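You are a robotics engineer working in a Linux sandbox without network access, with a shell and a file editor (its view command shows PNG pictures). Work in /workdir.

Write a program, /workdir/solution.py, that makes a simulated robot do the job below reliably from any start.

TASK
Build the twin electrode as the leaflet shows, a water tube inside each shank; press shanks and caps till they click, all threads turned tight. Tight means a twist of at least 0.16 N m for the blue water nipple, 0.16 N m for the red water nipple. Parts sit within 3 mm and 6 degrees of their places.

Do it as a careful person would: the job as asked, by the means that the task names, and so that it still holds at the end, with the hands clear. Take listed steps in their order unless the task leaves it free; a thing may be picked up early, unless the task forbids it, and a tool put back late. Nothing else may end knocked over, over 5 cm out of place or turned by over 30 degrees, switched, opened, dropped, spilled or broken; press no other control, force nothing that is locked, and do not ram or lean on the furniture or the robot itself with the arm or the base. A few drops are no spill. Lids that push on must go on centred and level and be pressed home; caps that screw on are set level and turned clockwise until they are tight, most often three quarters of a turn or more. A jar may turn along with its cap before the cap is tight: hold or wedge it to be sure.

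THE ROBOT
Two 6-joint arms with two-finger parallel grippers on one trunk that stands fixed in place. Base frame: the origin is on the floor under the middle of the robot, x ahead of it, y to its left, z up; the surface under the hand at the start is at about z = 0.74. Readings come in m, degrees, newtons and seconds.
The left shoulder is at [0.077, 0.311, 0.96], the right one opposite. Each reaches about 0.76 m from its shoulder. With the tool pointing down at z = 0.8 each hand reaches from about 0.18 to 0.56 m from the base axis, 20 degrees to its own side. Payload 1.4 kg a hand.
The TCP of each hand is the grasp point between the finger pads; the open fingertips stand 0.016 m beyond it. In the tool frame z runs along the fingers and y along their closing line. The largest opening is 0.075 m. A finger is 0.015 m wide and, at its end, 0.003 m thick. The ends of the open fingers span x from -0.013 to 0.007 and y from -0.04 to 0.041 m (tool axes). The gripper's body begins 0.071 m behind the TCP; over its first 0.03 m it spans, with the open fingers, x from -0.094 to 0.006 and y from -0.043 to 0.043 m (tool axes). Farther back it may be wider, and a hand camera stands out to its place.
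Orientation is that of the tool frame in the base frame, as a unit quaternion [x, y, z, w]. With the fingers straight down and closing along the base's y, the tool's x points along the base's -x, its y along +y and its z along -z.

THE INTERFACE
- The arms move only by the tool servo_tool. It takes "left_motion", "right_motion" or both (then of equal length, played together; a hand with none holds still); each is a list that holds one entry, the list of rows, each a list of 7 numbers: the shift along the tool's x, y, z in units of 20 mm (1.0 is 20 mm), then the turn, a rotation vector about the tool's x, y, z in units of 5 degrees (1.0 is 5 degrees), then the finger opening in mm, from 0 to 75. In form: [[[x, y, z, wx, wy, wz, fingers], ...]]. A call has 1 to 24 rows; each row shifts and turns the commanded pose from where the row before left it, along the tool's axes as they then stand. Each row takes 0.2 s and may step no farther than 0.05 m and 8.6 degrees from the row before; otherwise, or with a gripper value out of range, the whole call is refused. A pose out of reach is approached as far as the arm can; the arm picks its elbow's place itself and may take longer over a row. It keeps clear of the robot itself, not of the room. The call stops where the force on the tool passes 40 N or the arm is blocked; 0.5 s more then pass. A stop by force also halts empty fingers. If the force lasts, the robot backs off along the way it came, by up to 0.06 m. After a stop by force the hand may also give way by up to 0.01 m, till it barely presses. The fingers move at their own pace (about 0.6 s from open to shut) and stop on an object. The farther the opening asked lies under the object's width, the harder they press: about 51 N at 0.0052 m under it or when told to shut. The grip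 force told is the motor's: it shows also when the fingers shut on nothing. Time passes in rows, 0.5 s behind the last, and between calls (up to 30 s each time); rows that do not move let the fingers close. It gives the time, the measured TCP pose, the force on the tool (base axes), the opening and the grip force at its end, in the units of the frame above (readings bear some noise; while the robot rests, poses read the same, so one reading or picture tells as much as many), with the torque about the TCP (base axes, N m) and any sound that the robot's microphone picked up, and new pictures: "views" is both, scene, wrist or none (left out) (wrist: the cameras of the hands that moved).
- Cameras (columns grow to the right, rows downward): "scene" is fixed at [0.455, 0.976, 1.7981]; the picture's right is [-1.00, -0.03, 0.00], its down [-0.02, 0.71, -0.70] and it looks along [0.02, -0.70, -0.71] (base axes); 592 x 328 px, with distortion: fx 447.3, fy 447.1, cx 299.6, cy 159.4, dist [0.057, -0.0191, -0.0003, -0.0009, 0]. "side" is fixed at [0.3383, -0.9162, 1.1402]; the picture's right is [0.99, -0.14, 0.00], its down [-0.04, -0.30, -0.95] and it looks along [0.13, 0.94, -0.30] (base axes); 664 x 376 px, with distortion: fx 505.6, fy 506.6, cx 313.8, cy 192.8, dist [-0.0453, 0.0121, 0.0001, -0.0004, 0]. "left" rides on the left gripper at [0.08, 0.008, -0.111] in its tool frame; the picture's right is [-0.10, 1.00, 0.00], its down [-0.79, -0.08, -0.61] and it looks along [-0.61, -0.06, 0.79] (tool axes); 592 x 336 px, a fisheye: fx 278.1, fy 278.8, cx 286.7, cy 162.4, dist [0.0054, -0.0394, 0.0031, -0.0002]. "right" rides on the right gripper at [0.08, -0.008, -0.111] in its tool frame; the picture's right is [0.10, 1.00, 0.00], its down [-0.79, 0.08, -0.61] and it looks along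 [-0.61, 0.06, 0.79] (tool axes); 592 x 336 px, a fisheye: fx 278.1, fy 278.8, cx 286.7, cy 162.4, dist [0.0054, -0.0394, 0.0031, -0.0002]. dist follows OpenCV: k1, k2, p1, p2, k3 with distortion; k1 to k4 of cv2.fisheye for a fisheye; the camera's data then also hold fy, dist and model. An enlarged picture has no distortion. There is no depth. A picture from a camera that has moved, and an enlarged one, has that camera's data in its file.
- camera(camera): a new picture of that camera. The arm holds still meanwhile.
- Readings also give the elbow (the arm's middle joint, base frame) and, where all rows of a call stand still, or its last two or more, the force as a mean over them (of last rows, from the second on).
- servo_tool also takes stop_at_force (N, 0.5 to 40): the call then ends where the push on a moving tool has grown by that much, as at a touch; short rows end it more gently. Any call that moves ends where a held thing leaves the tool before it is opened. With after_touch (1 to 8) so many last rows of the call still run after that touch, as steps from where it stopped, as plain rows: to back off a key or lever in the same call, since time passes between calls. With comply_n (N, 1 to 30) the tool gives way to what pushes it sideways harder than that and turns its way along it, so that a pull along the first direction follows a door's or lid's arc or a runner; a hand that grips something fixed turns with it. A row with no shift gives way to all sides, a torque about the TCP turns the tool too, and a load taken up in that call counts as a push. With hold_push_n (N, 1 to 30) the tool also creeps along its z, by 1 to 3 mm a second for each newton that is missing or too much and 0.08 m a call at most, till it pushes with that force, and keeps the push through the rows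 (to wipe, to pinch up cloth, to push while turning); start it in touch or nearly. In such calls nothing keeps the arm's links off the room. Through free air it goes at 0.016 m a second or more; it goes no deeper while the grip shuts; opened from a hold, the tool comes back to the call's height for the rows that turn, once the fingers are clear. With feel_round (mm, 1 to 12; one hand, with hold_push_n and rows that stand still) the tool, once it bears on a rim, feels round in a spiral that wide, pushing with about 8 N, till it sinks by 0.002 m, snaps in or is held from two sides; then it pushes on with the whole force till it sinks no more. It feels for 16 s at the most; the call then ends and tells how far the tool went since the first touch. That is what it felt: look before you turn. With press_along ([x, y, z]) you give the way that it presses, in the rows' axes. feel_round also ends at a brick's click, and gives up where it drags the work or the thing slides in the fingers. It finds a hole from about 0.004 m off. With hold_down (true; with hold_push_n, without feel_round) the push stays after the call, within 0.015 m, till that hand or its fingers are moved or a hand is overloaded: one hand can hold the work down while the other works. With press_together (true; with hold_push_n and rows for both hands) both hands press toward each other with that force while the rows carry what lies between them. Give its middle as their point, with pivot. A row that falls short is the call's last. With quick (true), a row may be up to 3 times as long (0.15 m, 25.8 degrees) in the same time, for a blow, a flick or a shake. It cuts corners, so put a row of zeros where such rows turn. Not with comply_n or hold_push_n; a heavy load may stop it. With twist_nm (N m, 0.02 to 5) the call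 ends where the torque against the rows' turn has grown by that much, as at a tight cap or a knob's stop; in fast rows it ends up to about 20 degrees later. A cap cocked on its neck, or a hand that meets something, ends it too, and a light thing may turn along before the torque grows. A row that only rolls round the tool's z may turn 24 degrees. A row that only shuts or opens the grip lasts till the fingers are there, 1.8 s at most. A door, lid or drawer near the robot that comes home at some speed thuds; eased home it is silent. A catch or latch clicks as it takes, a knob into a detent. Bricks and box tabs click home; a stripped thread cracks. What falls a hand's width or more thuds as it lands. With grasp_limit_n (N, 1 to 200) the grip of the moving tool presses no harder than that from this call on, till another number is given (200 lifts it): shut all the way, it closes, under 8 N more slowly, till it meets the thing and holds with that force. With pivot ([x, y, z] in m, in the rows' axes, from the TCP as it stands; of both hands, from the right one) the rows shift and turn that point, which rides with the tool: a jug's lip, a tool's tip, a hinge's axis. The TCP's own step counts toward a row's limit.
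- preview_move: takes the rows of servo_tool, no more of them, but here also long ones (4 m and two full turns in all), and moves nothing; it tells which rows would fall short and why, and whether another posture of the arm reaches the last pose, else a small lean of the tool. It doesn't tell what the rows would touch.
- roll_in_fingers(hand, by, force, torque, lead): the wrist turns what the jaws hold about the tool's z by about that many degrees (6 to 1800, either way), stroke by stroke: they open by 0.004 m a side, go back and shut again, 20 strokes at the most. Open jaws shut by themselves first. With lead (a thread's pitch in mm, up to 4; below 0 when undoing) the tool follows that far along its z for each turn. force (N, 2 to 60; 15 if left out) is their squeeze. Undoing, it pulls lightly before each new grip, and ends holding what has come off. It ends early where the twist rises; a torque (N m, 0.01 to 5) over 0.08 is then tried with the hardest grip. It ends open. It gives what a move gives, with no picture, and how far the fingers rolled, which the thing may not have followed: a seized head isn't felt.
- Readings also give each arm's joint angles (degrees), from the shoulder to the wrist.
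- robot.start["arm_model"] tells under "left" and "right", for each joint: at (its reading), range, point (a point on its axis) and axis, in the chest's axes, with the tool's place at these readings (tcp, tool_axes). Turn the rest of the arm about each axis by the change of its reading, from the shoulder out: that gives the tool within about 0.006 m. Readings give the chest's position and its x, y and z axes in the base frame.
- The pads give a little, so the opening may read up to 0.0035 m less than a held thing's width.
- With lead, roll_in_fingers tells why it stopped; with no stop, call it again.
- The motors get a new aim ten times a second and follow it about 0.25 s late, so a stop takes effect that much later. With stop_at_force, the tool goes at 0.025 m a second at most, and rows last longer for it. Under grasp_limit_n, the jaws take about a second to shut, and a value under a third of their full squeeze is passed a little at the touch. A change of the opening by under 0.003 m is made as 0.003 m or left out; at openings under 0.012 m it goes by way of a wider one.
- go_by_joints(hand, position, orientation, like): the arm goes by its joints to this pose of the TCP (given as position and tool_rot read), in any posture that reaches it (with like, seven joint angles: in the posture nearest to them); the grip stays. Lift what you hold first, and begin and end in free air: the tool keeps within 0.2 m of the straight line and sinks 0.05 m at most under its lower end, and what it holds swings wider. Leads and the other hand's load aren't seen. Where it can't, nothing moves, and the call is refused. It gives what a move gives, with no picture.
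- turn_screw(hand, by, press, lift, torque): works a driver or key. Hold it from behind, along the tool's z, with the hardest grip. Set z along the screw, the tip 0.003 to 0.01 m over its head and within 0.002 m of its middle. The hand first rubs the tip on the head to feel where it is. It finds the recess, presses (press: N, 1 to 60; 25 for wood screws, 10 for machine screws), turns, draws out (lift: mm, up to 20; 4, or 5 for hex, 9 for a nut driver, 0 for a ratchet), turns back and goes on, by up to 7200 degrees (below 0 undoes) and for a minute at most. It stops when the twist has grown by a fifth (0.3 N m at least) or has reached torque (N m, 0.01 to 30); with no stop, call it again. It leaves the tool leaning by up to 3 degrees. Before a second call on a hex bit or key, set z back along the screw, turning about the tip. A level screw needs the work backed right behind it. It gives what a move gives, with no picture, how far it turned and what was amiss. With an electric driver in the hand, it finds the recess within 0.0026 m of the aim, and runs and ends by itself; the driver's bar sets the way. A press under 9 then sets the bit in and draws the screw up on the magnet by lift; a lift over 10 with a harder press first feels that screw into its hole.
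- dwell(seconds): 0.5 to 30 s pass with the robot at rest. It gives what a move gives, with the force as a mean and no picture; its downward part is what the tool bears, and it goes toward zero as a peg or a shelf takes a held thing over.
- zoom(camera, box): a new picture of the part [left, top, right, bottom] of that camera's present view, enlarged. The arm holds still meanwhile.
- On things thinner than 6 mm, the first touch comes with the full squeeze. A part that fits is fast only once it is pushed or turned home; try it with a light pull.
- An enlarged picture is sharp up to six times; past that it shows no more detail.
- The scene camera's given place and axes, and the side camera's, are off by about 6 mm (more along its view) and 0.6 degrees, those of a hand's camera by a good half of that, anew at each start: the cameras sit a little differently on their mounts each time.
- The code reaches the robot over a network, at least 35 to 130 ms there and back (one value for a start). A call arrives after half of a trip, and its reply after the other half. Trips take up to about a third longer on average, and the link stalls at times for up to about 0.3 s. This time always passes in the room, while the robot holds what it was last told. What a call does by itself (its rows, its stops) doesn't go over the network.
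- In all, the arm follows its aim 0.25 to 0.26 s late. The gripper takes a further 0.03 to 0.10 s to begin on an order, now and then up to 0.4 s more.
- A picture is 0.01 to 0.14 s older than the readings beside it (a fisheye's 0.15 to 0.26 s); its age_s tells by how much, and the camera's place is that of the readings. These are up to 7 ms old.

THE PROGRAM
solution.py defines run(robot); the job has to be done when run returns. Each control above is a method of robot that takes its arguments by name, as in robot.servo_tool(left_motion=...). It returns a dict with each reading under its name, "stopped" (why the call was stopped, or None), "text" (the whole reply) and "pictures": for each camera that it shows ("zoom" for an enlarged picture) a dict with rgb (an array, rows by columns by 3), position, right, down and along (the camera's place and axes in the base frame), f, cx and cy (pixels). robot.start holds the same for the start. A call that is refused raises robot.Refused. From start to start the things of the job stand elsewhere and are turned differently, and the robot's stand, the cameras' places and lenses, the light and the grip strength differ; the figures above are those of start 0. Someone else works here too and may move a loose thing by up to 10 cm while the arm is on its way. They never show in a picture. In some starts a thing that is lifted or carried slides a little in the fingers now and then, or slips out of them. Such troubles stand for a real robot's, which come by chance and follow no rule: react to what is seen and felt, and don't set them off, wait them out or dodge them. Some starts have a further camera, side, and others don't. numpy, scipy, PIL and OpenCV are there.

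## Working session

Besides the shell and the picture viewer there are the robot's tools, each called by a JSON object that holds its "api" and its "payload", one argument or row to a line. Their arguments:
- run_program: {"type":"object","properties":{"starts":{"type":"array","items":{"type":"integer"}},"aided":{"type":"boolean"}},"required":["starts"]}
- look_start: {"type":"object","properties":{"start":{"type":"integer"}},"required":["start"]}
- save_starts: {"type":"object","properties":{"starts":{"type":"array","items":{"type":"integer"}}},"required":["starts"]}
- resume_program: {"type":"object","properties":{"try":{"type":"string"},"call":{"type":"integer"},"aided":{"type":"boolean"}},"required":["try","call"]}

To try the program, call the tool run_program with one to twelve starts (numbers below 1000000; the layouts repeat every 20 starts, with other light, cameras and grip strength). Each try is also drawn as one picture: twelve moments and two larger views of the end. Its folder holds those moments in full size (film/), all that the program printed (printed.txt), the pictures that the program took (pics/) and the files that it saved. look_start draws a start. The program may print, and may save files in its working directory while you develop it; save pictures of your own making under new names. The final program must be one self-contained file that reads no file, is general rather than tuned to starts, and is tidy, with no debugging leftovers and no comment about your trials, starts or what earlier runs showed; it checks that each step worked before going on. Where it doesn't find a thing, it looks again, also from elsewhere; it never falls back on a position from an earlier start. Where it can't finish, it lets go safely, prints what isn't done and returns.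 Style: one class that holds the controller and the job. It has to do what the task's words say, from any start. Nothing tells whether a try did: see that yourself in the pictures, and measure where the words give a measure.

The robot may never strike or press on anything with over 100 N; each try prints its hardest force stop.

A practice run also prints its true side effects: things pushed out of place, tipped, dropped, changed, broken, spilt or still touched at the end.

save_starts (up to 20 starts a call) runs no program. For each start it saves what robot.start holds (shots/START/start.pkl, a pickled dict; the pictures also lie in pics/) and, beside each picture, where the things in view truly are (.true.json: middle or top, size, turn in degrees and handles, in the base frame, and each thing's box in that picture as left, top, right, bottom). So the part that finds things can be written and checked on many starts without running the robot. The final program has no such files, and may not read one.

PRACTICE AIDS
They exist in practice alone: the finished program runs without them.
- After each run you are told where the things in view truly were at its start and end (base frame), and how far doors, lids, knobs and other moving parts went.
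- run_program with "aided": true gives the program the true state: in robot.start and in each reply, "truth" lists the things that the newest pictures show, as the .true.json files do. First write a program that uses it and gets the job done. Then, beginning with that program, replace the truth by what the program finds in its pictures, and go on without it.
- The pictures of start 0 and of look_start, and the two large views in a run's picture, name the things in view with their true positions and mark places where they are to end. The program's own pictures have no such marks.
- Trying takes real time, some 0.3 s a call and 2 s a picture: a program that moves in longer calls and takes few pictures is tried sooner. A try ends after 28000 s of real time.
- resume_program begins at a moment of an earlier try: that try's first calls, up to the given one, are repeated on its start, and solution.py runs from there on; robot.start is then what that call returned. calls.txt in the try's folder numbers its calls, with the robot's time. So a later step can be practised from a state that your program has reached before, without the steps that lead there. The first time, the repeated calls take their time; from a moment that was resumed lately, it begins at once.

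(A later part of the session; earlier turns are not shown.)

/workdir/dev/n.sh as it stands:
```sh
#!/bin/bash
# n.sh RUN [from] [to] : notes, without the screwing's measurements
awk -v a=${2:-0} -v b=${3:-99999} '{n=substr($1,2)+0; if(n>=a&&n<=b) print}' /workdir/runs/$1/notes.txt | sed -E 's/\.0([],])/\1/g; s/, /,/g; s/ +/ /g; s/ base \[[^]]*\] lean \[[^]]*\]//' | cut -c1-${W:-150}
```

{"api": "run_program", "payload": {
  "starts": [40,42,43,45,46,67,48,49,50,52,54,59],
  "aided": true
}}

```text
start 40: the program ran to its end; ended at 1875 s after 1011 calls; force stops 0; side effects: none; picture: runs/024_start40/film.png
truly, at the start (base frame, m): long water tube middle [0.417, 0.211, 0.791], turned -100.0 degrees; spatter sleeve middle [0.367, 0.345, 0.752], turned -39.0 degrees; short water tube middle [0.601, -0.274, 0.779], turned -83.0 degrees; spatter sleeve middle [0.44, -0.18, 0.752], turned -46.0 degrees; long shank middle [0.651, 0.148, 0.752], turned 164.0 degrees; welding cap middle [0.633, 0.402, 0.748], turned 121.0 degrees; blue water nipple middle [0.567, 0.334, 0.753], turned -104.0 degrees; blue dust cap middle [0.498, 0.275, 0.75], turned -81.0 degrees; short shank middle [0.517, -0.164, 0.752], turned 148.0 degrees; welding cap middle [0.556, -0.353, 0.748], turned -149.0 degrees; red water nipple middle [0.669, -0.158, 0.753], turned -173.0 degrees; red dust cap middle [0.346, -0.24, 0.75], turned -51.0 degrees; long shank block middle [0.417, 0.211, 0.75], turned -100.0 degrees; short shank block middle [0.601, -0.274, 0.75], turned -83.0 degrees
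truly, at the end (base frame, m): long water tube middle [0.525, 0.033, 0.807], turned -160.0 degrees; spatter sleeve middle [0.524, 0.033, 0.816], turned -35.0 degrees; short water tube middle [0.525, -0.033, 0.795], turned -69.0 degrees; spatter sleeve middle [0.525, -0.034, 0.816], turned -28.0 degrees; long shank middle [0.525, 0.033, 0.826], turned -143.0 degrees; welding cap middle [0.525, 0.033, 0.877], turned 170.0 degrees; blue water nipple middle [0.525, 0.09, 0.802], turned 152.0 degrees; blue dust cap middle [0.525, 0.09, 0.816], turned -93.0 degrees; short shank middle [0.525, -0.033, 0.814], turned 160.0 degrees; welding cap middle [0.525, -0.033, 0.852], turned -80.0 degrees; red water nipple middle [0.525, -0.09, 0.802], turned -71.0 degrees; red dust cap middle [0.525, -0.09, 0.816], turned -95.0 degrees; long shank block middle [0.417, 0.211, 0.751], turned -100.0 degrees; short shank block middle [0.6, -0.276, 0.75], turned -83.0 degrees
[862] Trying again: the long shank's welding cap does not go home
[909] Trying again: the long shank's welding cap does not go home
[1011] The twin electrode is built.
real 2422 s, cpu 270 s, sim 1875 s, calls 1011, pics 315

start 42: the program ran to its end; ended at 2045 s after 1047 calls; force stops 0; side effects: none; picture: runs/024_start42/film.png
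truly, at the start (base frame, m): long water tube middle [0.278, 0.653, 0.791], turned -46.0 degrees; spatter sleeve middle [0.072, 0.698, 0.752], turned 38.0 degrees; short water tube middle [0.507, 0.205, 0.779], turned -18.0 degrees; spatter sleeve middle [0.323, 0.248, 0.752], turned 15.0 degrees; long shank middle [0.48, 0.422, 0.752], turned -39.0 degrees; welding cap middle [0.201, 0.546, 0.748], turned 121.0 degrees; blue water nipple middle [0.45, 0.547, 0.753], turned 152.0 degrees; blue dust cap middle [0.037, 0.501, 0.75], turned 145.0 degrees; short shank middle [0.654, 0.298, 0.752], turned 51.0 degrees; welding cap middle [0.631, 0.199, 0.748], turned -154.0 degrees; red water nipple middle [0.253, 0.353, 0.753], turned -126.0 degrees; red dust cap middle [0.423, 0.29, 0.75], turned 134.0 degrees; long shank block middle [0.278, 0.653, 0.75], turned -46.0 degrees; short shank block middle [0.507, 0.205, 0.75], turned -18.0 degrees
truly, at the end (base frame, m): long water tube middle [0.278, 0.653, 0.791], turned -46.0 degrees; spatter sleeve middle [0.072, 0.698, 0.752], turned 38.0 degrees; short water tube middle [0.507, 0.205, 0.779], turned -18.0 degrees; spatter sleeve middle [0.323, 0.248, 0.752], turned 15.0 degrees; long shank middle [0.48, 0.422, 0.752], turned -39.0 degrees; welding cap middle [0.201, 0.546, 0.748], turned 121.0 degrees; blue water nipple middle [0.308, 0.506, 0.802], turned 144.0 degrees; blue dust cap middle [0.037, 0.501, 0.75], turned 145.0 degrees; short shank middle [0.654, 0.298, 0.752], turned 51.0 degrees; welding cap middle [0.631, 0.199, 0.748], turned -154.0 degrees; red water nipple middle [0.435, 0.378, 0.802], turned -140.0 degrees; red dust cap middle [0.423, 0.29, 0.75], turned 134.0 degrees; long shank block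 middle [0.278, 0.653, 0.75], turned -46.0 degrees; short shank block middle [0.507, 0.205, 0.75], turned -18.0 degrees
[458] Trying again: the blue dust cap is not found
[542] Trying again: the blue dust cap is not found
[627] Trying again: the blue dust cap is not found
[711] Trying again: the blue dust cap is not found
[793] Trying again: the blue dust cap is not found
[877] Trying again: the blue dust cap is not found
[961] Trying again: the blue dust cap is not found
[1045] Trying again: the blue dust cap is not found
[1045] Stopped: the blue dust cap could not be mounted
[1047] Not done: blue dust cap, red dust cap, long water tube, short water tube, long shank, short shank, long shank's sleeve, short shank's sleeve, long shank's welding cap, short shank's welding cap
real 2372 s, cpu 501 s, sim 2045 s, calls 1047, pics 336

start 43: the program ran to its end; ended at 2025 s after 1165 calls; force stops 0; side effects: none; picture: runs/024_start43/film.png
truly, at the start (base frame, m): long water tube middle [0.504, 0.428, 0.791], turned -107.0 degrees; spatter sleeve middle [0.274, 0.261, 0.752], turned -56.0 degrees; short water tube middle [0.641, -0.08, 0.779], turned -103.0 degrees; spatter sleeve middle [0.67, -0.152, 0.752], turned -87.0 degrees; long shank middle [0.68, 0.392, 0.752], turned 10.0 degrees; welding cap middle [0.612, 0.274, 0.748], turned -33.0 degrees; blue water nipple middle [0.395, 0.188, 0.753], turned -29.0 degrees; blue dust cap middle [0.393, 0.403, 0.75], turned -47.0 degrees; short shank middle [0.441, -0.225, 0.752], turned 112.0 degrees; welding cap middle [0.469, 0.009, 0.748], turned 68.0 degrees; red water nipple middle [0.385, 0.061, 0.753], turned -135.0 degrees; red dust cap middle [0.308, 0.026, 0.75], turned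 24.0 degrees; long shank block middle [0.504, 0.428, 0.75], turned -107.0 degrees
truly, at the end (base frame, m): long water tube middle [0.504, 0.428, 0.791], turned -107.0 degrees; spatter sleeve middle [0.274, 0.261, 0.752], turned -56.0 degrees; short water tube middle [0.641, -0.08, 0.779], turned -103.0 degrees; spatter sleeve middle [0.67, -0.152, 0.752], turned -87.0 degrees; long shank middle [0.68, 0.392, 0.752], turned 10.0 degrees; welding cap middle [0.612, 0.274, 0.748], turned -33.0 degrees; blue water nipple middle [0.525, 0.24, 0.802], turned -173.0 degrees; blue dust cap middle [0.393, 0.403, 0.75], turned -47.0 degrees; short shank middle [0.441, -0.225, 0.752], turned 112.0 degrees; welding cap middle [0.469, 0.009, 0.748], turned 68.0 degrees; red water nipple middle [0.385, 0.061, 0.753], turned -135.0 degrees; red dust cap middle [0.308, 0.026, 0.75], turned 24.0 degrees; long shank block middle [0.504, 0.428, 0.75], turned -107.0 degrees
[310] Trying again: the blue water nipple does not get tight
[431] Trying again: the blue water nipple does not get tight
[555] Trying again: the blue water nipple does not get tight
[673] Trying again: the blue water nipple does not get tight
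[792] Trying again: the blue water nipple does not get tight
[916] Trying again: the blue water nipple does not get tight
[1040] Trying again: the blue water nipple does not get tight
[1164] Trying again: the blue water nipple does not get tight
[1164] Stopped: the blue water nipple could not be mounted
[1165] Not done: blue water nipple, red water nipple, blue dust cap, red dust cap, long water tube, short water tube, long shank, short shank, long shank's sleeve, short shank's sleeve, long shank's welding cap, short shank's welding cap
real 1761 s, cpu 70 s, sim 2025 s, calls 1165, pics 82

start 45: the program ran to its end; ended at 966 s after 495 calls; force stops 1, the hardest at 46 N; side effects: none; picture: runs/024_start45/film.png
truly, at the start (base frame, m): long water tube middle [0.503, 0.173, 0.791], turned -93.0 degrees; spatter sleeve middle [0.387, -0.033, 0.752], turned -73.0 degrees; short water tube middle [0.614, -0.304, 0.779], turned -67.0 degrees; spatter sleeve middle [0.379, -0.247, 0.752], turned 155.0 degrees; long shank middle [0.592, 0.062, 0.752], turned 130.0 degrees; welding cap middle [0.585, 0.248, 0.748], turned 144.0 degrees; blue water nipple middle [0.394, 0.247, 0.753], turned -59.0 degrees; blue dust cap middle [0.399, -0.134, 0.75], turned 29.0 degrees; short shank middle [0.32, -0.355, 0.752], turned 148.0 degrees; welding cap middle [0.626, -0.106, 0.748], turned 93.0 degrees; red water nipple middle [0.618, -0.071, 0.753], turned 129.0 degrees; red dust cap middle [0.333, -0.171, 0.75], turned -23.0 degrees; long shank block middle [0.503, 0.173, 0.75], turned -93.0 degrees; short shank block middle [0.614, -0.304, 0.75], turned -67.0 degrees
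truly, at the end (base frame, m): long water tube middle [0.503, 0.173, 0.791], turned -93.0 degrees; spatter sleeve middle [0.387, -0.033, 0.752], turned -73.0 degrees; short water tube middle [0.614, -0.304, 0.779], turned -67.0 degrees; spatter sleeve middle [0.379, -0.247, 0.752], turned 155.0 degrees; long shank middle [0.592, 0.062, 0.752], turned 130.0 degrees; welding cap middle [0.585, 0.248, 0.748], turned 144.0 degrees; blue water nipple middle [0.525, -0.01, 0.802], turned 127.0 degrees; blue dust cap middle [0.399, -0.083, 0.75], turned -5.0 degrees; short shank middle [0.32, -0.355, 0.752], turned 148.0 degrees; welding cap middle [0.626, -0.106, 0.748], turned 93.0 degrees; red water nipple middle [0.525, -0.19, 0.802], turned 5.0 degrees; red dust cap middle [0.333, -0.171, 0.75], turned -23.0 degrees; long shank block middle [0.503, 0.173, 0.75], turned -93.0 degrees; short shank block middle [0.614, -0.304, 0.75], turned -67.0 degrees
[467] Trying again: the blue dust cap does not go home
[482] Trying again: the blue dust cap is not found
[484] Trying again: the blue dust cap is not found
[486] Trying again: the blue dust cap is not found
[488] Trying again: the blue dust cap is not found
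[490] Trying again: the blue dust cap is not found
[492] Trying again: the blue dust cap is not found
[494] Trying again: the blue dust cap is not found
[494] Stopped: the blue dust cap could not be mounted
[495] Not done: blue dust cap, red dust cap, long water tube, short water tube, long shank, short shank, long shank's sleeve, short shank's sleeve, long shank's welding cap, short shank's welding cap
real 1069 s, cpu 103 s, sim 966 s, calls 495, pics 108

start 46: the program ran to its end; ended at 590 s after 319 calls; force stops 0; side effects: none; picture: runs/024_start46/film.png
truly, at the start (base frame, m): long water tube middle [0.529, 0.234, 0.791], turned -107.0 degrees; spatter sleeve middle [0.655, -0.001, 0.752], turned 42.0 degrees; short water tube middle [0.473, -0.275, 0.779], turned -86.0 degrees; spatter sleeve middle [0.593, -0.169, 0.752], turned 96.0 degrees; long shank middle [0.432, 0.183, 0.752], turned 12.0 degrees; welding cap middle [0.339, 0.327, 0.748], turned -17.0 degrees; blue water nipple middle [0.466, 0.356, 0.753], turned 16.0 degrees; blue dust cap middle [0.656, 0.253, 0.75], turned 71.0 degrees; short shank middle [0.609, -0.382, 0.752], turned -14.0 degrees; welding cap middle [0.454, -0.36, 0.748], turned -179.0 degrees; red water nipple middle [0.576, -0.297, 0.753], turned 150.0 degrees; red dust cap middle [0.346, -0.114, 0.75], turned -168.0 degrees; short shank block middle [0.473, -0.275, 0.75], turned -86.0 degrees; long shank block middle [0.529, 0.234, 0.75], turned -107.0 degrees
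truly, at the end (base frame, m): long water tube middle [0.529, 0.234, 0.791], turned -107.0 degrees; spatter sleeve middle [0.655, -0.001, 0.752], turned 42.0 degrees; short water tube middle [0.473, -0.275, 0.779], turned -86.0 degrees; spatter sleeve middle [0.593, -0.169, 0.752], turned 96.0 degrees; long shank middle [0.432, 0.183, 0.752], turned 12.0 degrees; welding cap middle [0.339, 0.327, 0.748], turned -17.0 degrees; blue water nipple middle [0.525, 0.09, 0.802], turned -85.0 degrees; blue dust cap middle [0.656, 0.253, 0.75], turned 71.0 degrees; short shank middle [0.609, -0.382, 0.752], turned -14.0 degrees; welding cap middle [0.454, -0.36, 0.748], turned -179.0 degrees; red water nipple middle [0.621, -0.327, 0.753], turned 82.0 degrees; red dust cap middle [0.346, -0.114, 0.75], turned -168.0 degrees; short shank block middle [0.473, -0.275, 0.75], turned -86.0 degrees; long shank block middle [0.529, 0.234, 0.75], turned -107.0 degrees
[291] Trying again: the right arm was stopped: stopped in row 4 (right hand): the held thing left the tool; the commanded pose is now the measured one
[305] Trying again: the red water nipple is not found
[307] Trying again: the red water nipple is not found
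[309] Trying again: the red water nipple is not found
[311] Trying again: the red water nipple is not found
[313] Trying again: the red water nipple is not found
[315] Trying again: the red water nipple is not found
[317] Trying again: the red water nipple is not found
[317] Stopped: the red water nipple could not be mounted
[319] Not done: red water nipple, blue dust cap, red dust cap, long water tube, short water tube, long shank, short shank, long shank's sleeve, short shank's sleeve, long shank's welding cap, short shank's welding cap
real 707 s, cpu 87 s, sim 590 s, calls 319, pics 70

start 67: the program ran to its end; ended at 1803 s after 960 calls; force stops 0; side effects: none; picture: runs/024_start67/film.png
truly, at the start (base frame, m): long water tube middle [0.567, 0.349, 0.791], turned -99.0 degrees; spatter sleeve middle [0.38, 0.17, 0.752], turned -60.0 degrees; short water tube middle [0.554, -0.129, 0.779], turned -58.0 degrees; spatter sleeve middle [0.385, -0.066, 0.752], turned 9.0 degrees; long shank middle [0.684, 0.047, 0.752], turned -124.0 degrees; welding cap middle [0.375, 0.547, 0.748], turned -126.0 degrees; blue water nipple middle [0.41, 0.346, 0.753], turned -76.0 degrees; blue dust cap middle [0.502, 0.281, 0.75], turned 160.0 degrees; short shank middle [0.486, -0.287, 0.752], turned 59.0 degrees; welding cap middle [0.649, -0.239, 0.748], turned -59.0 degrees; red water nipple middle [0.596, 0.038, 0.753], turned -151.0 degrees; red dust cap middle [0.515, -0.216, 0.75], turned 63.0 degrees; long shank block middle [0.567, 0.349, 0.75], turned -99.0 degrees; short shank block middle [0.554, -0.129, 0.75], turned -58.0 degrees
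truly, at the end (base frame, m): long water tube middle [0.525, 0.133, 0.807], turned -132.0 degrees; spatter sleeve middle [0.525, 0.133, 0.816], turned -15.0 degrees; short water tube middle [0.525, 0.067, 0.795], turned -9.0 degrees; spatter sleeve middle [0.524, 0.067, 0.816], turned 32.0 degrees; long shank middle [0.525, 0.133, 0.826], turned 141.0 degrees; welding cap middle [0.525, 0.133, 0.876], turned 88.0 degrees; blue water nipple middle [0.525, 0.19, 0.802], turned 168.0 degrees; blue dust cap middle [0.525, 0.19, 0.816], turned 61.0 degrees; short shank middle [0.525, 0.067, 0.814], turned -174.0 degrees; welding cap middle [0.525, 0.067, 0.852], turned -99.0 degrees; red water nipple middle [0.525, 0.01, 0.802], turned 158.0 degrees; red dust cap middle [0.525, 0.01, 0.816], turned 48.0 degrees; long shank block middle [0.567, 0.349, 0.75], turned -99.0 degrees; short shank block middle [0.554, -0.127, 0.75], turned -58.0 degrees
[418] Trying again: the blue dust cap is not where it was seen
[677] Trying again: the short shank is not where it was seen
[960] The twin electrode is built.
real 2267 s, cpu 289 s, sim 1803 s, calls 960, pics 278

start 48: the program ran to its end; ended at 1578 s after 824 calls; force stops 0; side effects: none; picture: runs/024_start48/film.png
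truly, at the start (base frame, m): long water tube middle [0.529, 0.396, 0.791], turned -78.0 degrees; spatter sleeve middle [0.384, 0.505, 0.752], turned -57.0 degrees; short water tube middle [0.636, -0.1, 0.779], turned -100.0 degrees; spatter sleeve middle [0.56, -0.277, 0.752], turned -162.0 degrees; long shank middle [0.582, 0.279, 0.752], turned -55.0 degrees; welding cap middle [0.317, 0.232, 0.748], turned -43.0 degrees; blue water nipple middle [0.458, 0.423, 0.753], turned -24.0 degrees; blue dust cap middle [0.551, 0.48, 0.75], turned -21.0 degrees; short shank middle [0.634, 0.012, 0.752], turned 161.0 degrees; welding cap middle [0.498, -0.046, 0.748], turned -156.0 degrees; red water nipple middle [0.394, -0.05, 0.753], turned 106.0 degrees; red dust cap middle [0.431, 0.083, 0.75], turned -45.0 degrees; long shank block middle [0.529, 0.396, 0.75], turned -78.0 degrees
truly, at the end (base frame, m): long water tube middle [0.529, 0.396, 0.791], turned -78.0 degrees; spatter sleeve middle [0.384, 0.505, 0.752], turned -57.0 degrees; short water tube middle [0.636, -0.1, 0.779], turned -100.0 degrees; spatter sleeve middle [0.56, -0.277, 0.752], turned -162.0 degrees; long shank middle [0.582, 0.279, 0.752], turned -55.0 degrees; welding cap middle [0.317, 0.232, 0.748], turned -43.0 degrees; blue water nipple middle [0.525, 0.24, 0.802], turned 75.0 degrees; blue dust cap middle [0.551, 0.48, 0.75], turned -21.0 degrees; short shank middle [0.634, 0.012, 0.752], turned 161.0 degrees; welding cap middle [0.498, -0.046, 0.748], turned -156.0 degrees; red water nipple middle [0.525, 0.06, 0.802], turned -157.0 degrees; red dust cap middle [0.431, 0.083, 0.75], turned -45.0 degrees; long shank block middle [0.529, 0.396, 0.75], turned -78.0 degrees
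[273] Trying again: the left arm was stopped: left hand out of reach, approached as far as the arm can
[454] Trying again: the red water nipple does not get tight
[460] Trying again: the left arm was stopped: left hand out of reach, approached as far as the arm can
[576] Trying again: the red water nipple does not get tight
[582] Trying again: the left arm was stopped: left hand out of reach, approached as far as the arm can
[701] Trying again: the red water nipple does not get tight
[707] Trying again: the left arm was stopped: left hand out of reach, approached as far as the arm can
[823] Trying again: the red water nipple does not get tight
[823] Stopped: the red water nipple could not be mounted
[824] Not done: red water nipple, blue dust cap, red dust cap, long water tube, short water tube, long shank, short shank, long shank's sleeve, short shank's sleeve, long shank's welding cap, short shank's welding cap
real 1534 s, cpu 124 s, sim 1578 s, calls 824, pics 98

start 49: the program ran to its end; ended at 1702 s after 917 calls; force stops 0; side effects: none; picture: runs/024_start49/film.png
truly, at the start (base frame, m): long water tube middle [0.564, 0.319, 0.791], turned -95.0 degrees; spatter sleeve middle [0.425, 0.328, 0.752], turned 39.0 degrees; short water tube middle [0.474, -0.209, 0.779], turned -59.0 degrees; spatter sleeve middle [0.411, 0.057, 0.752], turned 90.0 degrees; long shank middle [0.349, 0.059, 0.752], turned -86.0 degrees; welding cap middle [0.605, 0.191, 0.748], turned -69.0 degrees; blue water nipple middle [0.349, -0.011, 0.753], turned -60.0 degrees; blue dust cap middle [0.533, 0.22, 0.75], turned -131.0 degrees; short shank middle [0.383, -0.364, 0.752], turned -151.0 degrees; welding cap middle [0.594, -0.175, 0.748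], turned 80.0 degrees; red water nipple middle [0.33, -0.36, 0.753], turned 124.0 degrees; red dust cap middle [0.43, -0.05, 0.75], turned -121.0 degrees; short shank block middle [0.474, -0.209, 0.75], turned -59.0 degrees; long shank block middle [0.564, 0.319, 0.75], turned -95.0 degrees
truly, at the end (base frame, m): long water tube middle [0.525, 0.083, 0.807], turned -130.0 degrees; spatter sleeve middle [0.525, 0.083, 0.816], turned -78.0 degrees; short water tube middle [0.525, 0.017, 0.795], turned -92.0 degrees; spatter sleeve middle [0.525, 0.017, 0.816], turned 82.0 degrees; long shank middle [0.525, 0.083, 0.826], turned 134.0 degrees; welding cap middle [0.525, 0.083, 0.876], turned -79.0 degrees; blue water nipple middle [0.525, 0.14, 0.802], turned -109.0 degrees; blue dust cap middle [0.525, 0.14, 0.816], turned -170.0 degrees; short shank middle [0.525, 0.017, 0.814], turned -83.0 degrees; welding cap middle [0.525, 0.017, 0.852], turned 179.0 degrees; red water nipple middle [0.525, -0.04, 0.802], turned 171.0 degrees; red dust cap middle [0.525, -0.04, 0.816], turned -170.0 degrees; short shank block middle [0.475, -0.209, 0.751], turned -59.0 degrees; long shank block middle [0.564, 0.319, 0.75], turned -95.0 degrees
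[76] Trying again: the blue water nipple is not where it was seen
[767] Trying again: the long shank's welding cap is not where it was seen
[917] The twin electrode is built.
real 2153 s, cpu 242 s, sim 1702 s, calls 917, pics 262

start 50: the program ran to its end; ended at 289 s after 151 calls; force stops 0; side effects: none; picture: runs/024_start50/film.png
truly, at the start (base frame, m): long water tube middle [0.529, 0.279, 0.791], turned -91.0 degrees; spatter sleeve middle [0.458, 0.341, 0.752], turned -124.0 degrees; short water tube middle [0.542, -0.188, 0.779], turned -93.0 degrees; spatter sleeve middle [0.349, -0.162, 0.752], turned -165.0 degrees; long shank middle [0.44, 0.106, 0.755], turned -114.0 degrees; welding cap middle [0.726, 0.422, 0.748], turned 152.0 degrees; blue water nipple middle [0.376, 0.28, 0.753], turned -107.0 degrees; blue dust cap middle [0.599, 0.144, 0.75], turned 164.0 degrees; short shank middle [0.416, -0.107, 0.752], turned 89.0 degrees; welding cap middle [0.535, -0.294, 0.748], turned -90.0 degrees; red water nipple middle [0.606, -0.115, 0.753], turned 135.0 degrees; red dust cap middle [0.619, -0.27, 0.75], turned -12.0 degrees; long shank block middle [0.529, 0.279, 0.75], turned -91.0 degrees
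truly, at the end (base frame, m): long water tube middle [0.529, 0.279, 0.791], turned -91.0 degrees; spatter sleeve middle [0.458, 0.341, 0.752], turned -124.0 degrees; short water tube middle [0.542, -0.188, 0.779], turned -93.0 degrees; spatter sleeve middle [0.349, -0.162, 0.752], turned -165.0 degrees; long shank middle [0.44, 0.106, 0.755], turned -114.0 degrees; welding cap middle [0.726, 0.422, 0.748], turned 152.0 degrees; blue water nipple middle [0.357, 0.152, 0.753], turned 5.0 degrees; blue dust cap middle [0.599, 0.144, 0.75], turned 164.0 degrees; short shank middle [0.416, -0.107, 0.752], turned 89.0 degrees; welding cap middle [0.535, -0.294, 0.748], turned -90.0 degrees; red water nipple middle [0.606, -0.115, 0.753], turned 135.0 degrees; red dust cap middle [0.619, -0.27, 0.75], turned -12.0 degrees; long shank block middle [0.529, 0.279, 0.75], turned -91.0 degrees; short shank block middle [0.542, -0.188, 0.75], turned -93.0 degrees
[97] Trying again: the blue water nipple is not made out in the hand
[106] Trying again: the blue water nipple is not made out in the hand
[129] Trying again: the left arm was stopped: stopped in row 5 (left hand): the held thing left the tool; the commanded pose is now the measured one
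[142] Trying again: the blue water nipple is not found
[144] Trying again: the blue water nipple is not found
[146] Trying again: the blue water nipple is not found
[148] Trying again: the blue water nipple is not found
[150] Trying again: the blue water nipple is not found
[150] Stopped: the blue water nipple could not be mounted
[151] Not done: blue water nipple, red water nipple, blue dust cap, red dust cap, long water tube, short water tube, long shank, short shank, long shank's sleeve, short shank's sleeve, long shank's welding cap, short shank's welding cap
real 470 s, cpu 92 s, sim 289 s, calls 151, pics 47

start 52: the program ran to its end; ended at 2211 s after 1210 calls; force stops 2, the hardest at 40 N; side effects: none; picture: runs/024_start52/film.png
truly, at the start (base frame, m): long water tube middle [0.414, 0.242, 0.791], turned -98.0 degrees; spatter sleeve middle [0.424, 0.137, 0.752], turned 96.0 degrees; short water tube middle [0.561, -0.195, 0.779], turned -80.0 degrees; spatter sleeve middle [0.597, -0.294, 0.752], turned 22.0 degrees; long shank middle [0.358, 0.134, 0.752], turned 19.0 degrees; welding cap middle [0.429, 0.311, 0.748], turned -103.0 degrees; blue water nipple middle [0.531, 0.423, 0.753], turned -119.0 degrees; blue dust cap middle [0.658, 0.139, 0.75], turned 100.0 degrees; short shank middle [0.676, -0.035, 0.752], turned -28.0 degrees; welding cap middle [0.341, 0.014, 0.748], turned -57.0 degrees; red water nipple middle [0.423, 0.027, 0.753], turned -142.0 degrees; red dust cap middle [0.637, 0.101, 0.75], turned 69.0 degrees; long shank block middle [0.414, 0.242, 0.75], turned -98.0 degrees; short shank block middle [0.561, -0.195, 0.75], turned -80.0 degrees
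truly, at the end (base frame, m): long water tube middle [0.525, 0.083, 0.807], turned -160.0 degrees; spatter sleeve middle [0.526, 0.083, 0.816], turned 128.0 degrees; short water tube middle [0.525, 0.017, 0.795], turned -40.0 degrees; spatter sleeve middle [0.525, 0.017, 0.816], turned 86.0 degrees; long shank middle [0.525, 0.083, 0.826], turned 160.0 degrees; welding cap middle [0.525, 0.083, 0.876], turned 131.0 degrees; blue water nipple middle [0.525, 0.14, 0.802], turned 89.0 degrees; blue dust cap middle [0.525, 0.14, 0.816], turned 131.0 degrees; short shank middle [0.525, 0.017, 0.814], turned -128.0 degrees; welding cap middle [0.525, 0.017, 0.852], turned -149.0 degrees; red water nipple middle [0.525, -0.04, 0.802], turned 160.0 degrees; red dust cap middle [0.525, -0.04, 0.816], turned 35.0 degrees; long shank block middle [0.414, 0.242, 0.75], turned -98.0 degrees; short shank block middle [0.561, -0.192, 0.75], turned -80.0 degrees
[273] Trying again: the right arm was stopped: stopped in row 4 (right hand): the force on the tool passed its limit at 40 N (the readings are from after the stop); the commanded pose is now the measured one
[286] Trying again: the right arm was stopped: stopped in row 5 (right hand): the force on the tool passed its limit at 40 N (the readings are from after the stop); the commanded pose is now the measured one
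[377] Trying again: the fingers missed the red water nipple
[409] Trying again: the fingers missed the red water nipple
[437] Trying again: the right arm was stopped: right hand out of reach, approached as far as the arm can
[555] Trying again: the red water nipple does not get tight
[917] Trying again: the fingers missed the short shank
[1210] The twin electrode is built.
real 2540 s, cpu 258 s, sim 2211 s, calls 1210, pics 274

start 54: the program ran to its end; ended at 1362 s after 749 calls; force stops 0; side effects: none; picture: runs/024_start54/film.png
truly, at the start (base frame, m): long water tube middle [0.457, 0.24, 0.791], turned -85.0 degrees; spatter sleeve middle [0.384, 0.152, 0.752], turned -121.0 degrees; short water tube middle [0.508, -0.284, 0.779], turned -100.0 degrees; spatter sleeve middle [0.355, -0.157, 0.752], turned -127.0 degrees; long shank middle [0.395, -0.037, 0.752], turned -142.0 degrees; welding cap middle [0.633, 0.118, 0.748], turned 162.0 degrees; blue water nipple middle [0.564, 0.215, 0.753], turned -39.0 degrees; blue dust cap middle [0.633, 0.308, 0.75], turned 48.0 degrees; short shank middle [0.762, -0.233, 0.752], turned 168.0 degrees; welding cap middle [0.381, -0.283, 0.748], turned -18.0 degrees; red water nipple middle [0.608, -0.395, 0.753], turned -178.0 degrees; red dust cap middle [0.414, -0.11, 0.75], turned -135.0 degrees; long shank block middle [0.457, 0.24, 0.75], turned -85.0 degrees; short shank block middle [0.508, -0.284, 0.75], turned -100.0 degrees
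truly, at the end (base frame, m): long water tube middle [0.525, 0.033, 0.807], turned -60.0 degrees; spatter sleeve middle [0.384, 0.152, 0.752], turned -121.0 degrees; short water tube middle [0.525, -0.033, 0.795], turned -50.0 degrees; spatter sleeve middle [0.355, -0.157, 0.752], turned -127.0 degrees; long shank middle [0.525, 0.033, 0.826], turned 150.0 degrees; welding cap middle [0.633, 0.118, 0.748], turned 162.0 degrees; blue water nipple middle [0.525, 0.09, 0.802], turned -166.0 degrees; blue dust cap middle [0.525, 0.09, 0.816], turned 11.0 degrees; short shank middle [0.769, -0.234, 0.752], turned 165.0 degrees; welding cap middle [0.381, -0.283, 0.748], turned -18.0 degrees; red water nipple middle [0.525, -0.09, 0.802], turned -102.0 degrees; red dust cap middle [0.525, -0.09, 0.816], turned -172.0 degrees; long shank block middle [0.457, 0.24, 0.75], turned -85.0 degrees; short shank block middle [0.509, -0.283, 0.75], turned -100.0 degrees
[339] Trying again: the right arm was stopped: right hand out of reach, approached as far as the arm can
[342] Trying again: the right arm was stopped: stopped in row 14 (right hand): the arm was blocked; the commanded pose is now the measured one
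[413] Trying again: the fingers missed the red water nipple
[418] Trying again: the right arm was stopped: stopped in row 12 (right hand): the arm was blocked; the commanded pose is now the measured one
[424] Trying again: the right arm was stopped: right hand out of reach, approached as far as the arm can
[427] Trying again: the right arm was stopped: stopped in row 10 (right hand): the arm was blocked; the commanded pose is now the measured one
[712] Trying again: the fingers missed the short shank
[717] Trying again: the right arm was stopped: stopped in row 3 (right hand): the arm was blocked; the commanded pose is now the measured one
[722] Trying again: the short shank can not be gripped where it lies
[727] Trying again: the short shank can not be gripped where it lies
[732] Trying again: the short shank can not be gripped where it lies
[737] Trying again: the short shank can not be gripped where it lies
[742] Trying again: the short shank can not be gripped where it lies
[747] Trying again: the short shank can not be gripped where it lies
[747] Stopped: the short shank could not be mounted
[749] Not done: short shank, long shank's sleeve, short shank's sleeve, long shank's welding cap, short shank's welding cap
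real 1581 s, cpu 151 s, sim 1362 s, calls 749, pics 170

start 59: the program ran to its end; ended at 1713 s after 926 calls; force stops 0; side effects: none; picture: runs/024_start59/film.png
truly, at the start (base frame, m): long water tube middle [0.502, 0.305, 0.791], turned -92.0 degrees; spatter sleeve middle [0.352, 0.282, 0.752], turned -44.0 degrees; short water tube middle [0.503, -0.167, 0.779], turned -114.0 degrees; spatter sleeve middle [0.415, 0.053, 0.752], turned 116.0 degrees; long shank middle [0.664, 0.318, 0.752], turned -87.0 degrees; welding cap middle [0.409, 0.143, 0.748], turned -1.0 degrees; blue water nipple middle [0.459, 0.483, 0.753], turned 18.0 degrees; blue dust cap middle [0.537, 0.413, 0.75], turned -56.0 degrees; short shank middle [0.497, -0.074, 0.752], turned -42.0 degrees; welding cap middle [0.569, -0.078, 0.748], turned 85.0 degrees; red water nipple middle [0.617, 0.041, 0.753], turned 166.0 degrees; red dust cap middle [0.643, -0.136, 0.75], turned 75.0 degrees; long shank block middle [0.502, 0.305, 0.75], turned -92.0 degrees; short shank block middle [0.503, -0.167, 0.75], turned -114.0 degrees
truly, at the end (base frame, m): long water tube middle [0.525, 0.133, 0.807], turned -110.0 degrees; spatter sleeve middle [0.525, 0.133, 0.816], turned -37.0 degrees; short water tube middle [0.525, 0.067, 0.795], turned -131.0 degrees; spatter sleeve middle [0.525, 0.067, 0.816], turned 155.0 degrees; long shank middle [0.525, 0.133, 0.826], turned 109.0 degrees; welding cap middle [0.525, 0.133, 0.876], turned -179.0 degrees; blue water nipple middle [0.525, 0.19, 0.802], turned 134.0 degrees; blue dust cap middle [0.525, 0.19, 0.816], turned -71.0 degrees; short shank middle [0.525, 0.067, 0.814], turned 177.0 degrees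; welding cap middle [0.478, -0.08, 0.748], turned 90.0 degrees; red water nipple middle [0.525, 0.01, 0.802], turned -165.0 degrees; red dust cap middle [0.525, 0.01, 0.816], turned 130.0 degrees; long shank block middle [0.502, 0.305, 0.75], turned -92.0 degrees; short shank block middle [0.502, -0.167, 0.75], turned -114.0 degrees
[250] Trying again: the red water nipple is not where it was seen
[449] Trying again: the red dust cap is not made out in the hand
[458] Trying again: the red dust cap is not made out in the hand
[899] Trying again: the right arm was stopped: stopped in row 9 (right hand): the held thing left the tool; the commanded pose is now the measured one
[913] Trying again: the short shank's welding cap is not found
[915] Trying again: the short shank's welding cap is not found
[917] Trying again: the short shank's welding cap is not found
[919] Trying again: the short shank's welding cap is not found
[921] Trying again: the short shank's welding cap is not found
[923] Trying again: the short shank's welding cap is not found
[925] Trying again: the short shank's welding cap is not found
[925] Stopped: the short shank's welding cap could not be mounted
[926] Not done: short shank's welding cap
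real 2164 s, cpu 284 s, sim 1713 s, calls 926, pics 263
```

```bash
cd /workdir; W=140 dev/n.sh 024_start43 100 315 | tail -48; echo; W=170 dev/n.sh 024_start48 255 460 | head -60
```

```text
[101 t153] STEP blue water nipple held
[101 t153] setting 4.6 watcher 5.8
[108 t168] m [-0.6,-0.2,70.1] -> [-4,-1.1,65.6] lean [2,1.5] [91,96] true [-6,-1,66] tilt 3 b [-3,-3,-6]
[114 t178] m [-0.5,-0.4,53.7] -> [-0.3,-0.9,53.3] lean [0.3,0.3] [87,96] true [-3,-1,53] tilt 1 b [-3,-3,-6]
[119 t185] m [-0,-0.4,48.1] -> [0.1,0.3,48.1] lean [0,-0.5] [99,96] true [-3,0,48] tilt 0 b [-3,-2,-6]
[124 t191] m [0,-0,48] -> [0.2,0,48.1] lean [0.1,-0.3] [97,99] true [-3,0,48] tilt 0 b [-3,-3,-5]
[124 t191] STEP blue water nipple set
[137 t225] stroke 22 20 0.05
[138 t225] m [-0,-0,48.1] -> [0.1,-0.3,47.6] lean [0.3,0.1] [97] true [-3,0,48] tilt 0 b [2,-1,-1]
[144 t242] stroke 22 20 0.03
[145 t242] m [-0,-0,47.6] -> [0.1,-0.3,46.9] lean [0.4,0.1] [97] true [-3,0,47] tilt 0 b [2,-1,-1]
[151 t258] stroke 22 20 0.04
[152 t258] m [-0,-0,46.9] -> [0,-0.4,46.3] lean [0.4,0.1] [98] true [-3,0,46] tilt 0 b [2,-1,-1]
[158 t274] stroke 22 20 0.02
[159 t274] m [-0,-0,46.3] -> [0,-0.3,45.6] lean [0.5,0.1] [98] true [-3,0,46] tilt 0 b [2,-1,-1]
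[165 t291] stroke 22 20 0.09
[166 t291] m [-0,-0,45.6] -> [0,-0.3,45] lean [0.5,0.1] [99] true [-3,0,45] tilt 0 b [2,-2,-1]
[173 t309] stroke 22 20 0.06
[174 t309] m [-0,-0,45] -> [0.1,-0.4,44.3] lean [0.4,0.1] [98] true [-3,0,44] tilt 0 b [2,-2,-1]
[181 t328] stroke 22 20 0.04
[182 t328] m [-0,-0,44.3] -> [0,-0.3,43.7] lean [0.5,0.1] [98] true [-3,0,44] tilt 0 b [3,-2,-1]
[189 t347] stroke 22 20 0.05
[190 t347] m [-0,0,43.7] -> [-0,-0.3,43] lean [0.5,0.2] [99] true [-3,0,43] tilt 0 b [3,-1,-1]
[197 t366] stroke 22 20 0.03
[198 t366] m [-0,-0,43] -> [-0,-0.3,42.4] lean [0.5,0.2] [98] true [-3,0,42] tilt 0 b [2,-1,-1]
[205 t384] stroke 22 20 0.2
[206 t384] m [-0,-0,42.4] -> [-0.1,-0.2,42.2] lean [0.6,0.1] [99] true [-3,0,42] tilt 0 b [2,-3,-1]
[212 t396] stroke 7 30 0.15
[219 t408] stroke 7 34 0.13
[226 t420] stroke 7 38 0.2
[233 t432] stroke 7 42 0.16
[240 t444] stroke 7 46 0.12
[247 t455] stroke 7 50 0.2
[254 t467] stroke 7 54 0.18
[261 t479] stroke 7 58 0.3
[268 t490] stroke 7 62 0.18
[275 t502] stroke 7 66 0.2
[282 t514] stroke 7 70 0.15
[289 t525] stroke 7 74 0.2
[296 t537] stroke 7 78 0.24
[303 t548] stroke 7 82 0.21
[310 t560] stroke 7 86 0.24
[310 t560] PRINT Trying again: the blue water nipple does not get tight
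[310 t560] RECOVER blue water nipple set False
[313 t565] AIM OFF left [5.4,5.5,9.4] [-0.4,-0.1,-0.3]
[315 t567] m [-0,-0,42.2] -> [-0.3,0.1,42.3] lean [0.3,-0.3] [99] true [-3,0,42] tilt 0 b [-0,-1,-0]
[315 t567] recovered set
[315 t567] STEP blue water nipple set

[255 t538] m [-0.4,-1,70.5] -> [0.3,2.6,67.4] lean [0.2,-0.4] [95,88] true [0,3,68] tilt 0 b [-3,2,-2]
[261 t549] m [1.3,0.1,56.7] -> [1.2,0.6,56.9] lean [-0.1,0.1] [90,95] true [1,1,57] tilt 0 b [-1,2,-3]
[264 t552] m [0.3,-0.1,48.2] -> [0.3,0.2,48.1] lean [0,-0.2] [92,96] true [0,-0,48] tilt 0 b [-1,3,-3]
[270 t560] m [0,0,48] -> [0.2,0.2,48] lean [0.2,-0.5] [91,96] true [0,-0,48] tilt 0 b [1,1,-3]
[270 t560] STEP red water nipple set
[273 t571] < left hand out of reach,approached as far as the arm can: row 4 (row 4: joint 4 at its end (1 is at the shoulder); short by 0.006 m and 0.0 degrees)
[273 t572] PRINT Trying again: the left arm was stopped: left hand out of reach,approached as far as the arm can
[273 t572] RECOVER red water nipple set False
[278 t578] m [0,0,48] -> [-0.3,0.1,48.1] lean [0.4,0] [98] true [0,-0,48] tilt 0 b [-3,0,-2]
[278 t578] recovered set
[278 t578] STEP red water nipple set
[292 t611] stroke 22 20 0.06
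[293 t611] m [0,-0,48.1] -> [-0.2,-0.3,47.6] lean [0.3,-0] [96] true [0,-0,48] tilt 0 b [1,-3,-2]
[300 t630] stroke 22 20 0.06
[301 t630] m [0,0,47.6] -> [-0.1,-0.3,46.9] lean [0.2,-0.2] [97] true [0,-0,47] tilt 0 b [0,-3,-2]
[307 t647] stroke 22 20 0.0
[308 t647] m [0,-0,46.9] -> [-0.2,-0.2,46.2] lean [0.4,-0.1] [97] true [0,-0,46] tilt 0 b [1,-3,-2]
[314 t665] stroke 22 20 0.09
[315 t665] m [0,-0,46.2] -> [-0.2,-0.2,45.5] lean [0.5,-0.1] [97] true [0,-0,46] tilt 0 b [0,-3,-2]
[322 t684] stroke 22 20 0.01
[323 t684] m [0,0,45.5] -> [-0.2,-0.2,44.9] lean [0.3,-0.1] [96] true [0,-0,45] tilt 0 b [-0,-3,-2]
[330 t703] stroke 22 20 0.04
[331 t703] m [0,-0,44.9] -> [-0.1,-0.3,44.3] lean [0.3,-0] [98] true [0,-0,44] tilt 0 b [-0,-3,-4]
[337 t720] stroke 22 20 -0.01
[338 t720] m [0,-0,44.3] -> [-0.2,-0.2,43.5] lean [0.4,-0.1] [97] true [0,-0,44] tilt 0 b [1,-2,-1]
[345 t740] stroke 22 20 0.08
[346 t740] m [0,0,43.5] -> [-0.2,-0.2,43] lean [0.3,-0.2] [98] true [0,-0,43] tilt 0 b [0,-2,-3]
[352 t757] stroke 22 20 0.0
[353 t757] m [0,-0,43] -> [-0.2,-0.1,42.3] lean [0.4,-0.1] [96] true [0,-0,42] tilt 0 b [0,-2,-2]
[360 t770] stroke 7 30 0.31
[367 t783] stroke 7 34 0.12
[374 t795] stroke 7 38 0.14
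[381 t807] stroke 7 42 0.13
[388 t819] stroke 7 46 0.16
[394 t829] stroke 7 50 0.1
[401 t841] stroke 7 54 0.15
[408 t854] stroke 7 58 0.2
[414 t863] stroke 7 62 0.17
[421 t876] stroke 7 66 0.18
[428 t887] stroke 7 70 0.18
[434 t897] stroke 7 74 0.21
[441 t909] stroke 7 78 0.15
[447 t919] stroke 7 82 0.24
[454 t931] stroke 7 86 0.21
[454 t931] PRINT Trying again: the red water nipple does not get tight
[454 t931] RECOVER red water nipple set False
[459 t938] m [-0,-0,42.3] -> [-0.3,0.1,42.1] lean [0.4,-0] [95] true [0,-0,42] tilt 0 b [-2,1,-2]
[459 t938] recovered set
[459 t938] STEP red water nipple set
[460 t938] < left hand out of reach,approached as far as the arm can: row 11 (row 11: joint 4 at its end (1 is at the shoulder); short by 0.002 m and 4.0 degrees)
[460 t941] PRINT Trying again: the left arm was stopped: left hand out of reach,approached as far as the arm can
[460 t941] RECOVER red water nipple set False
```

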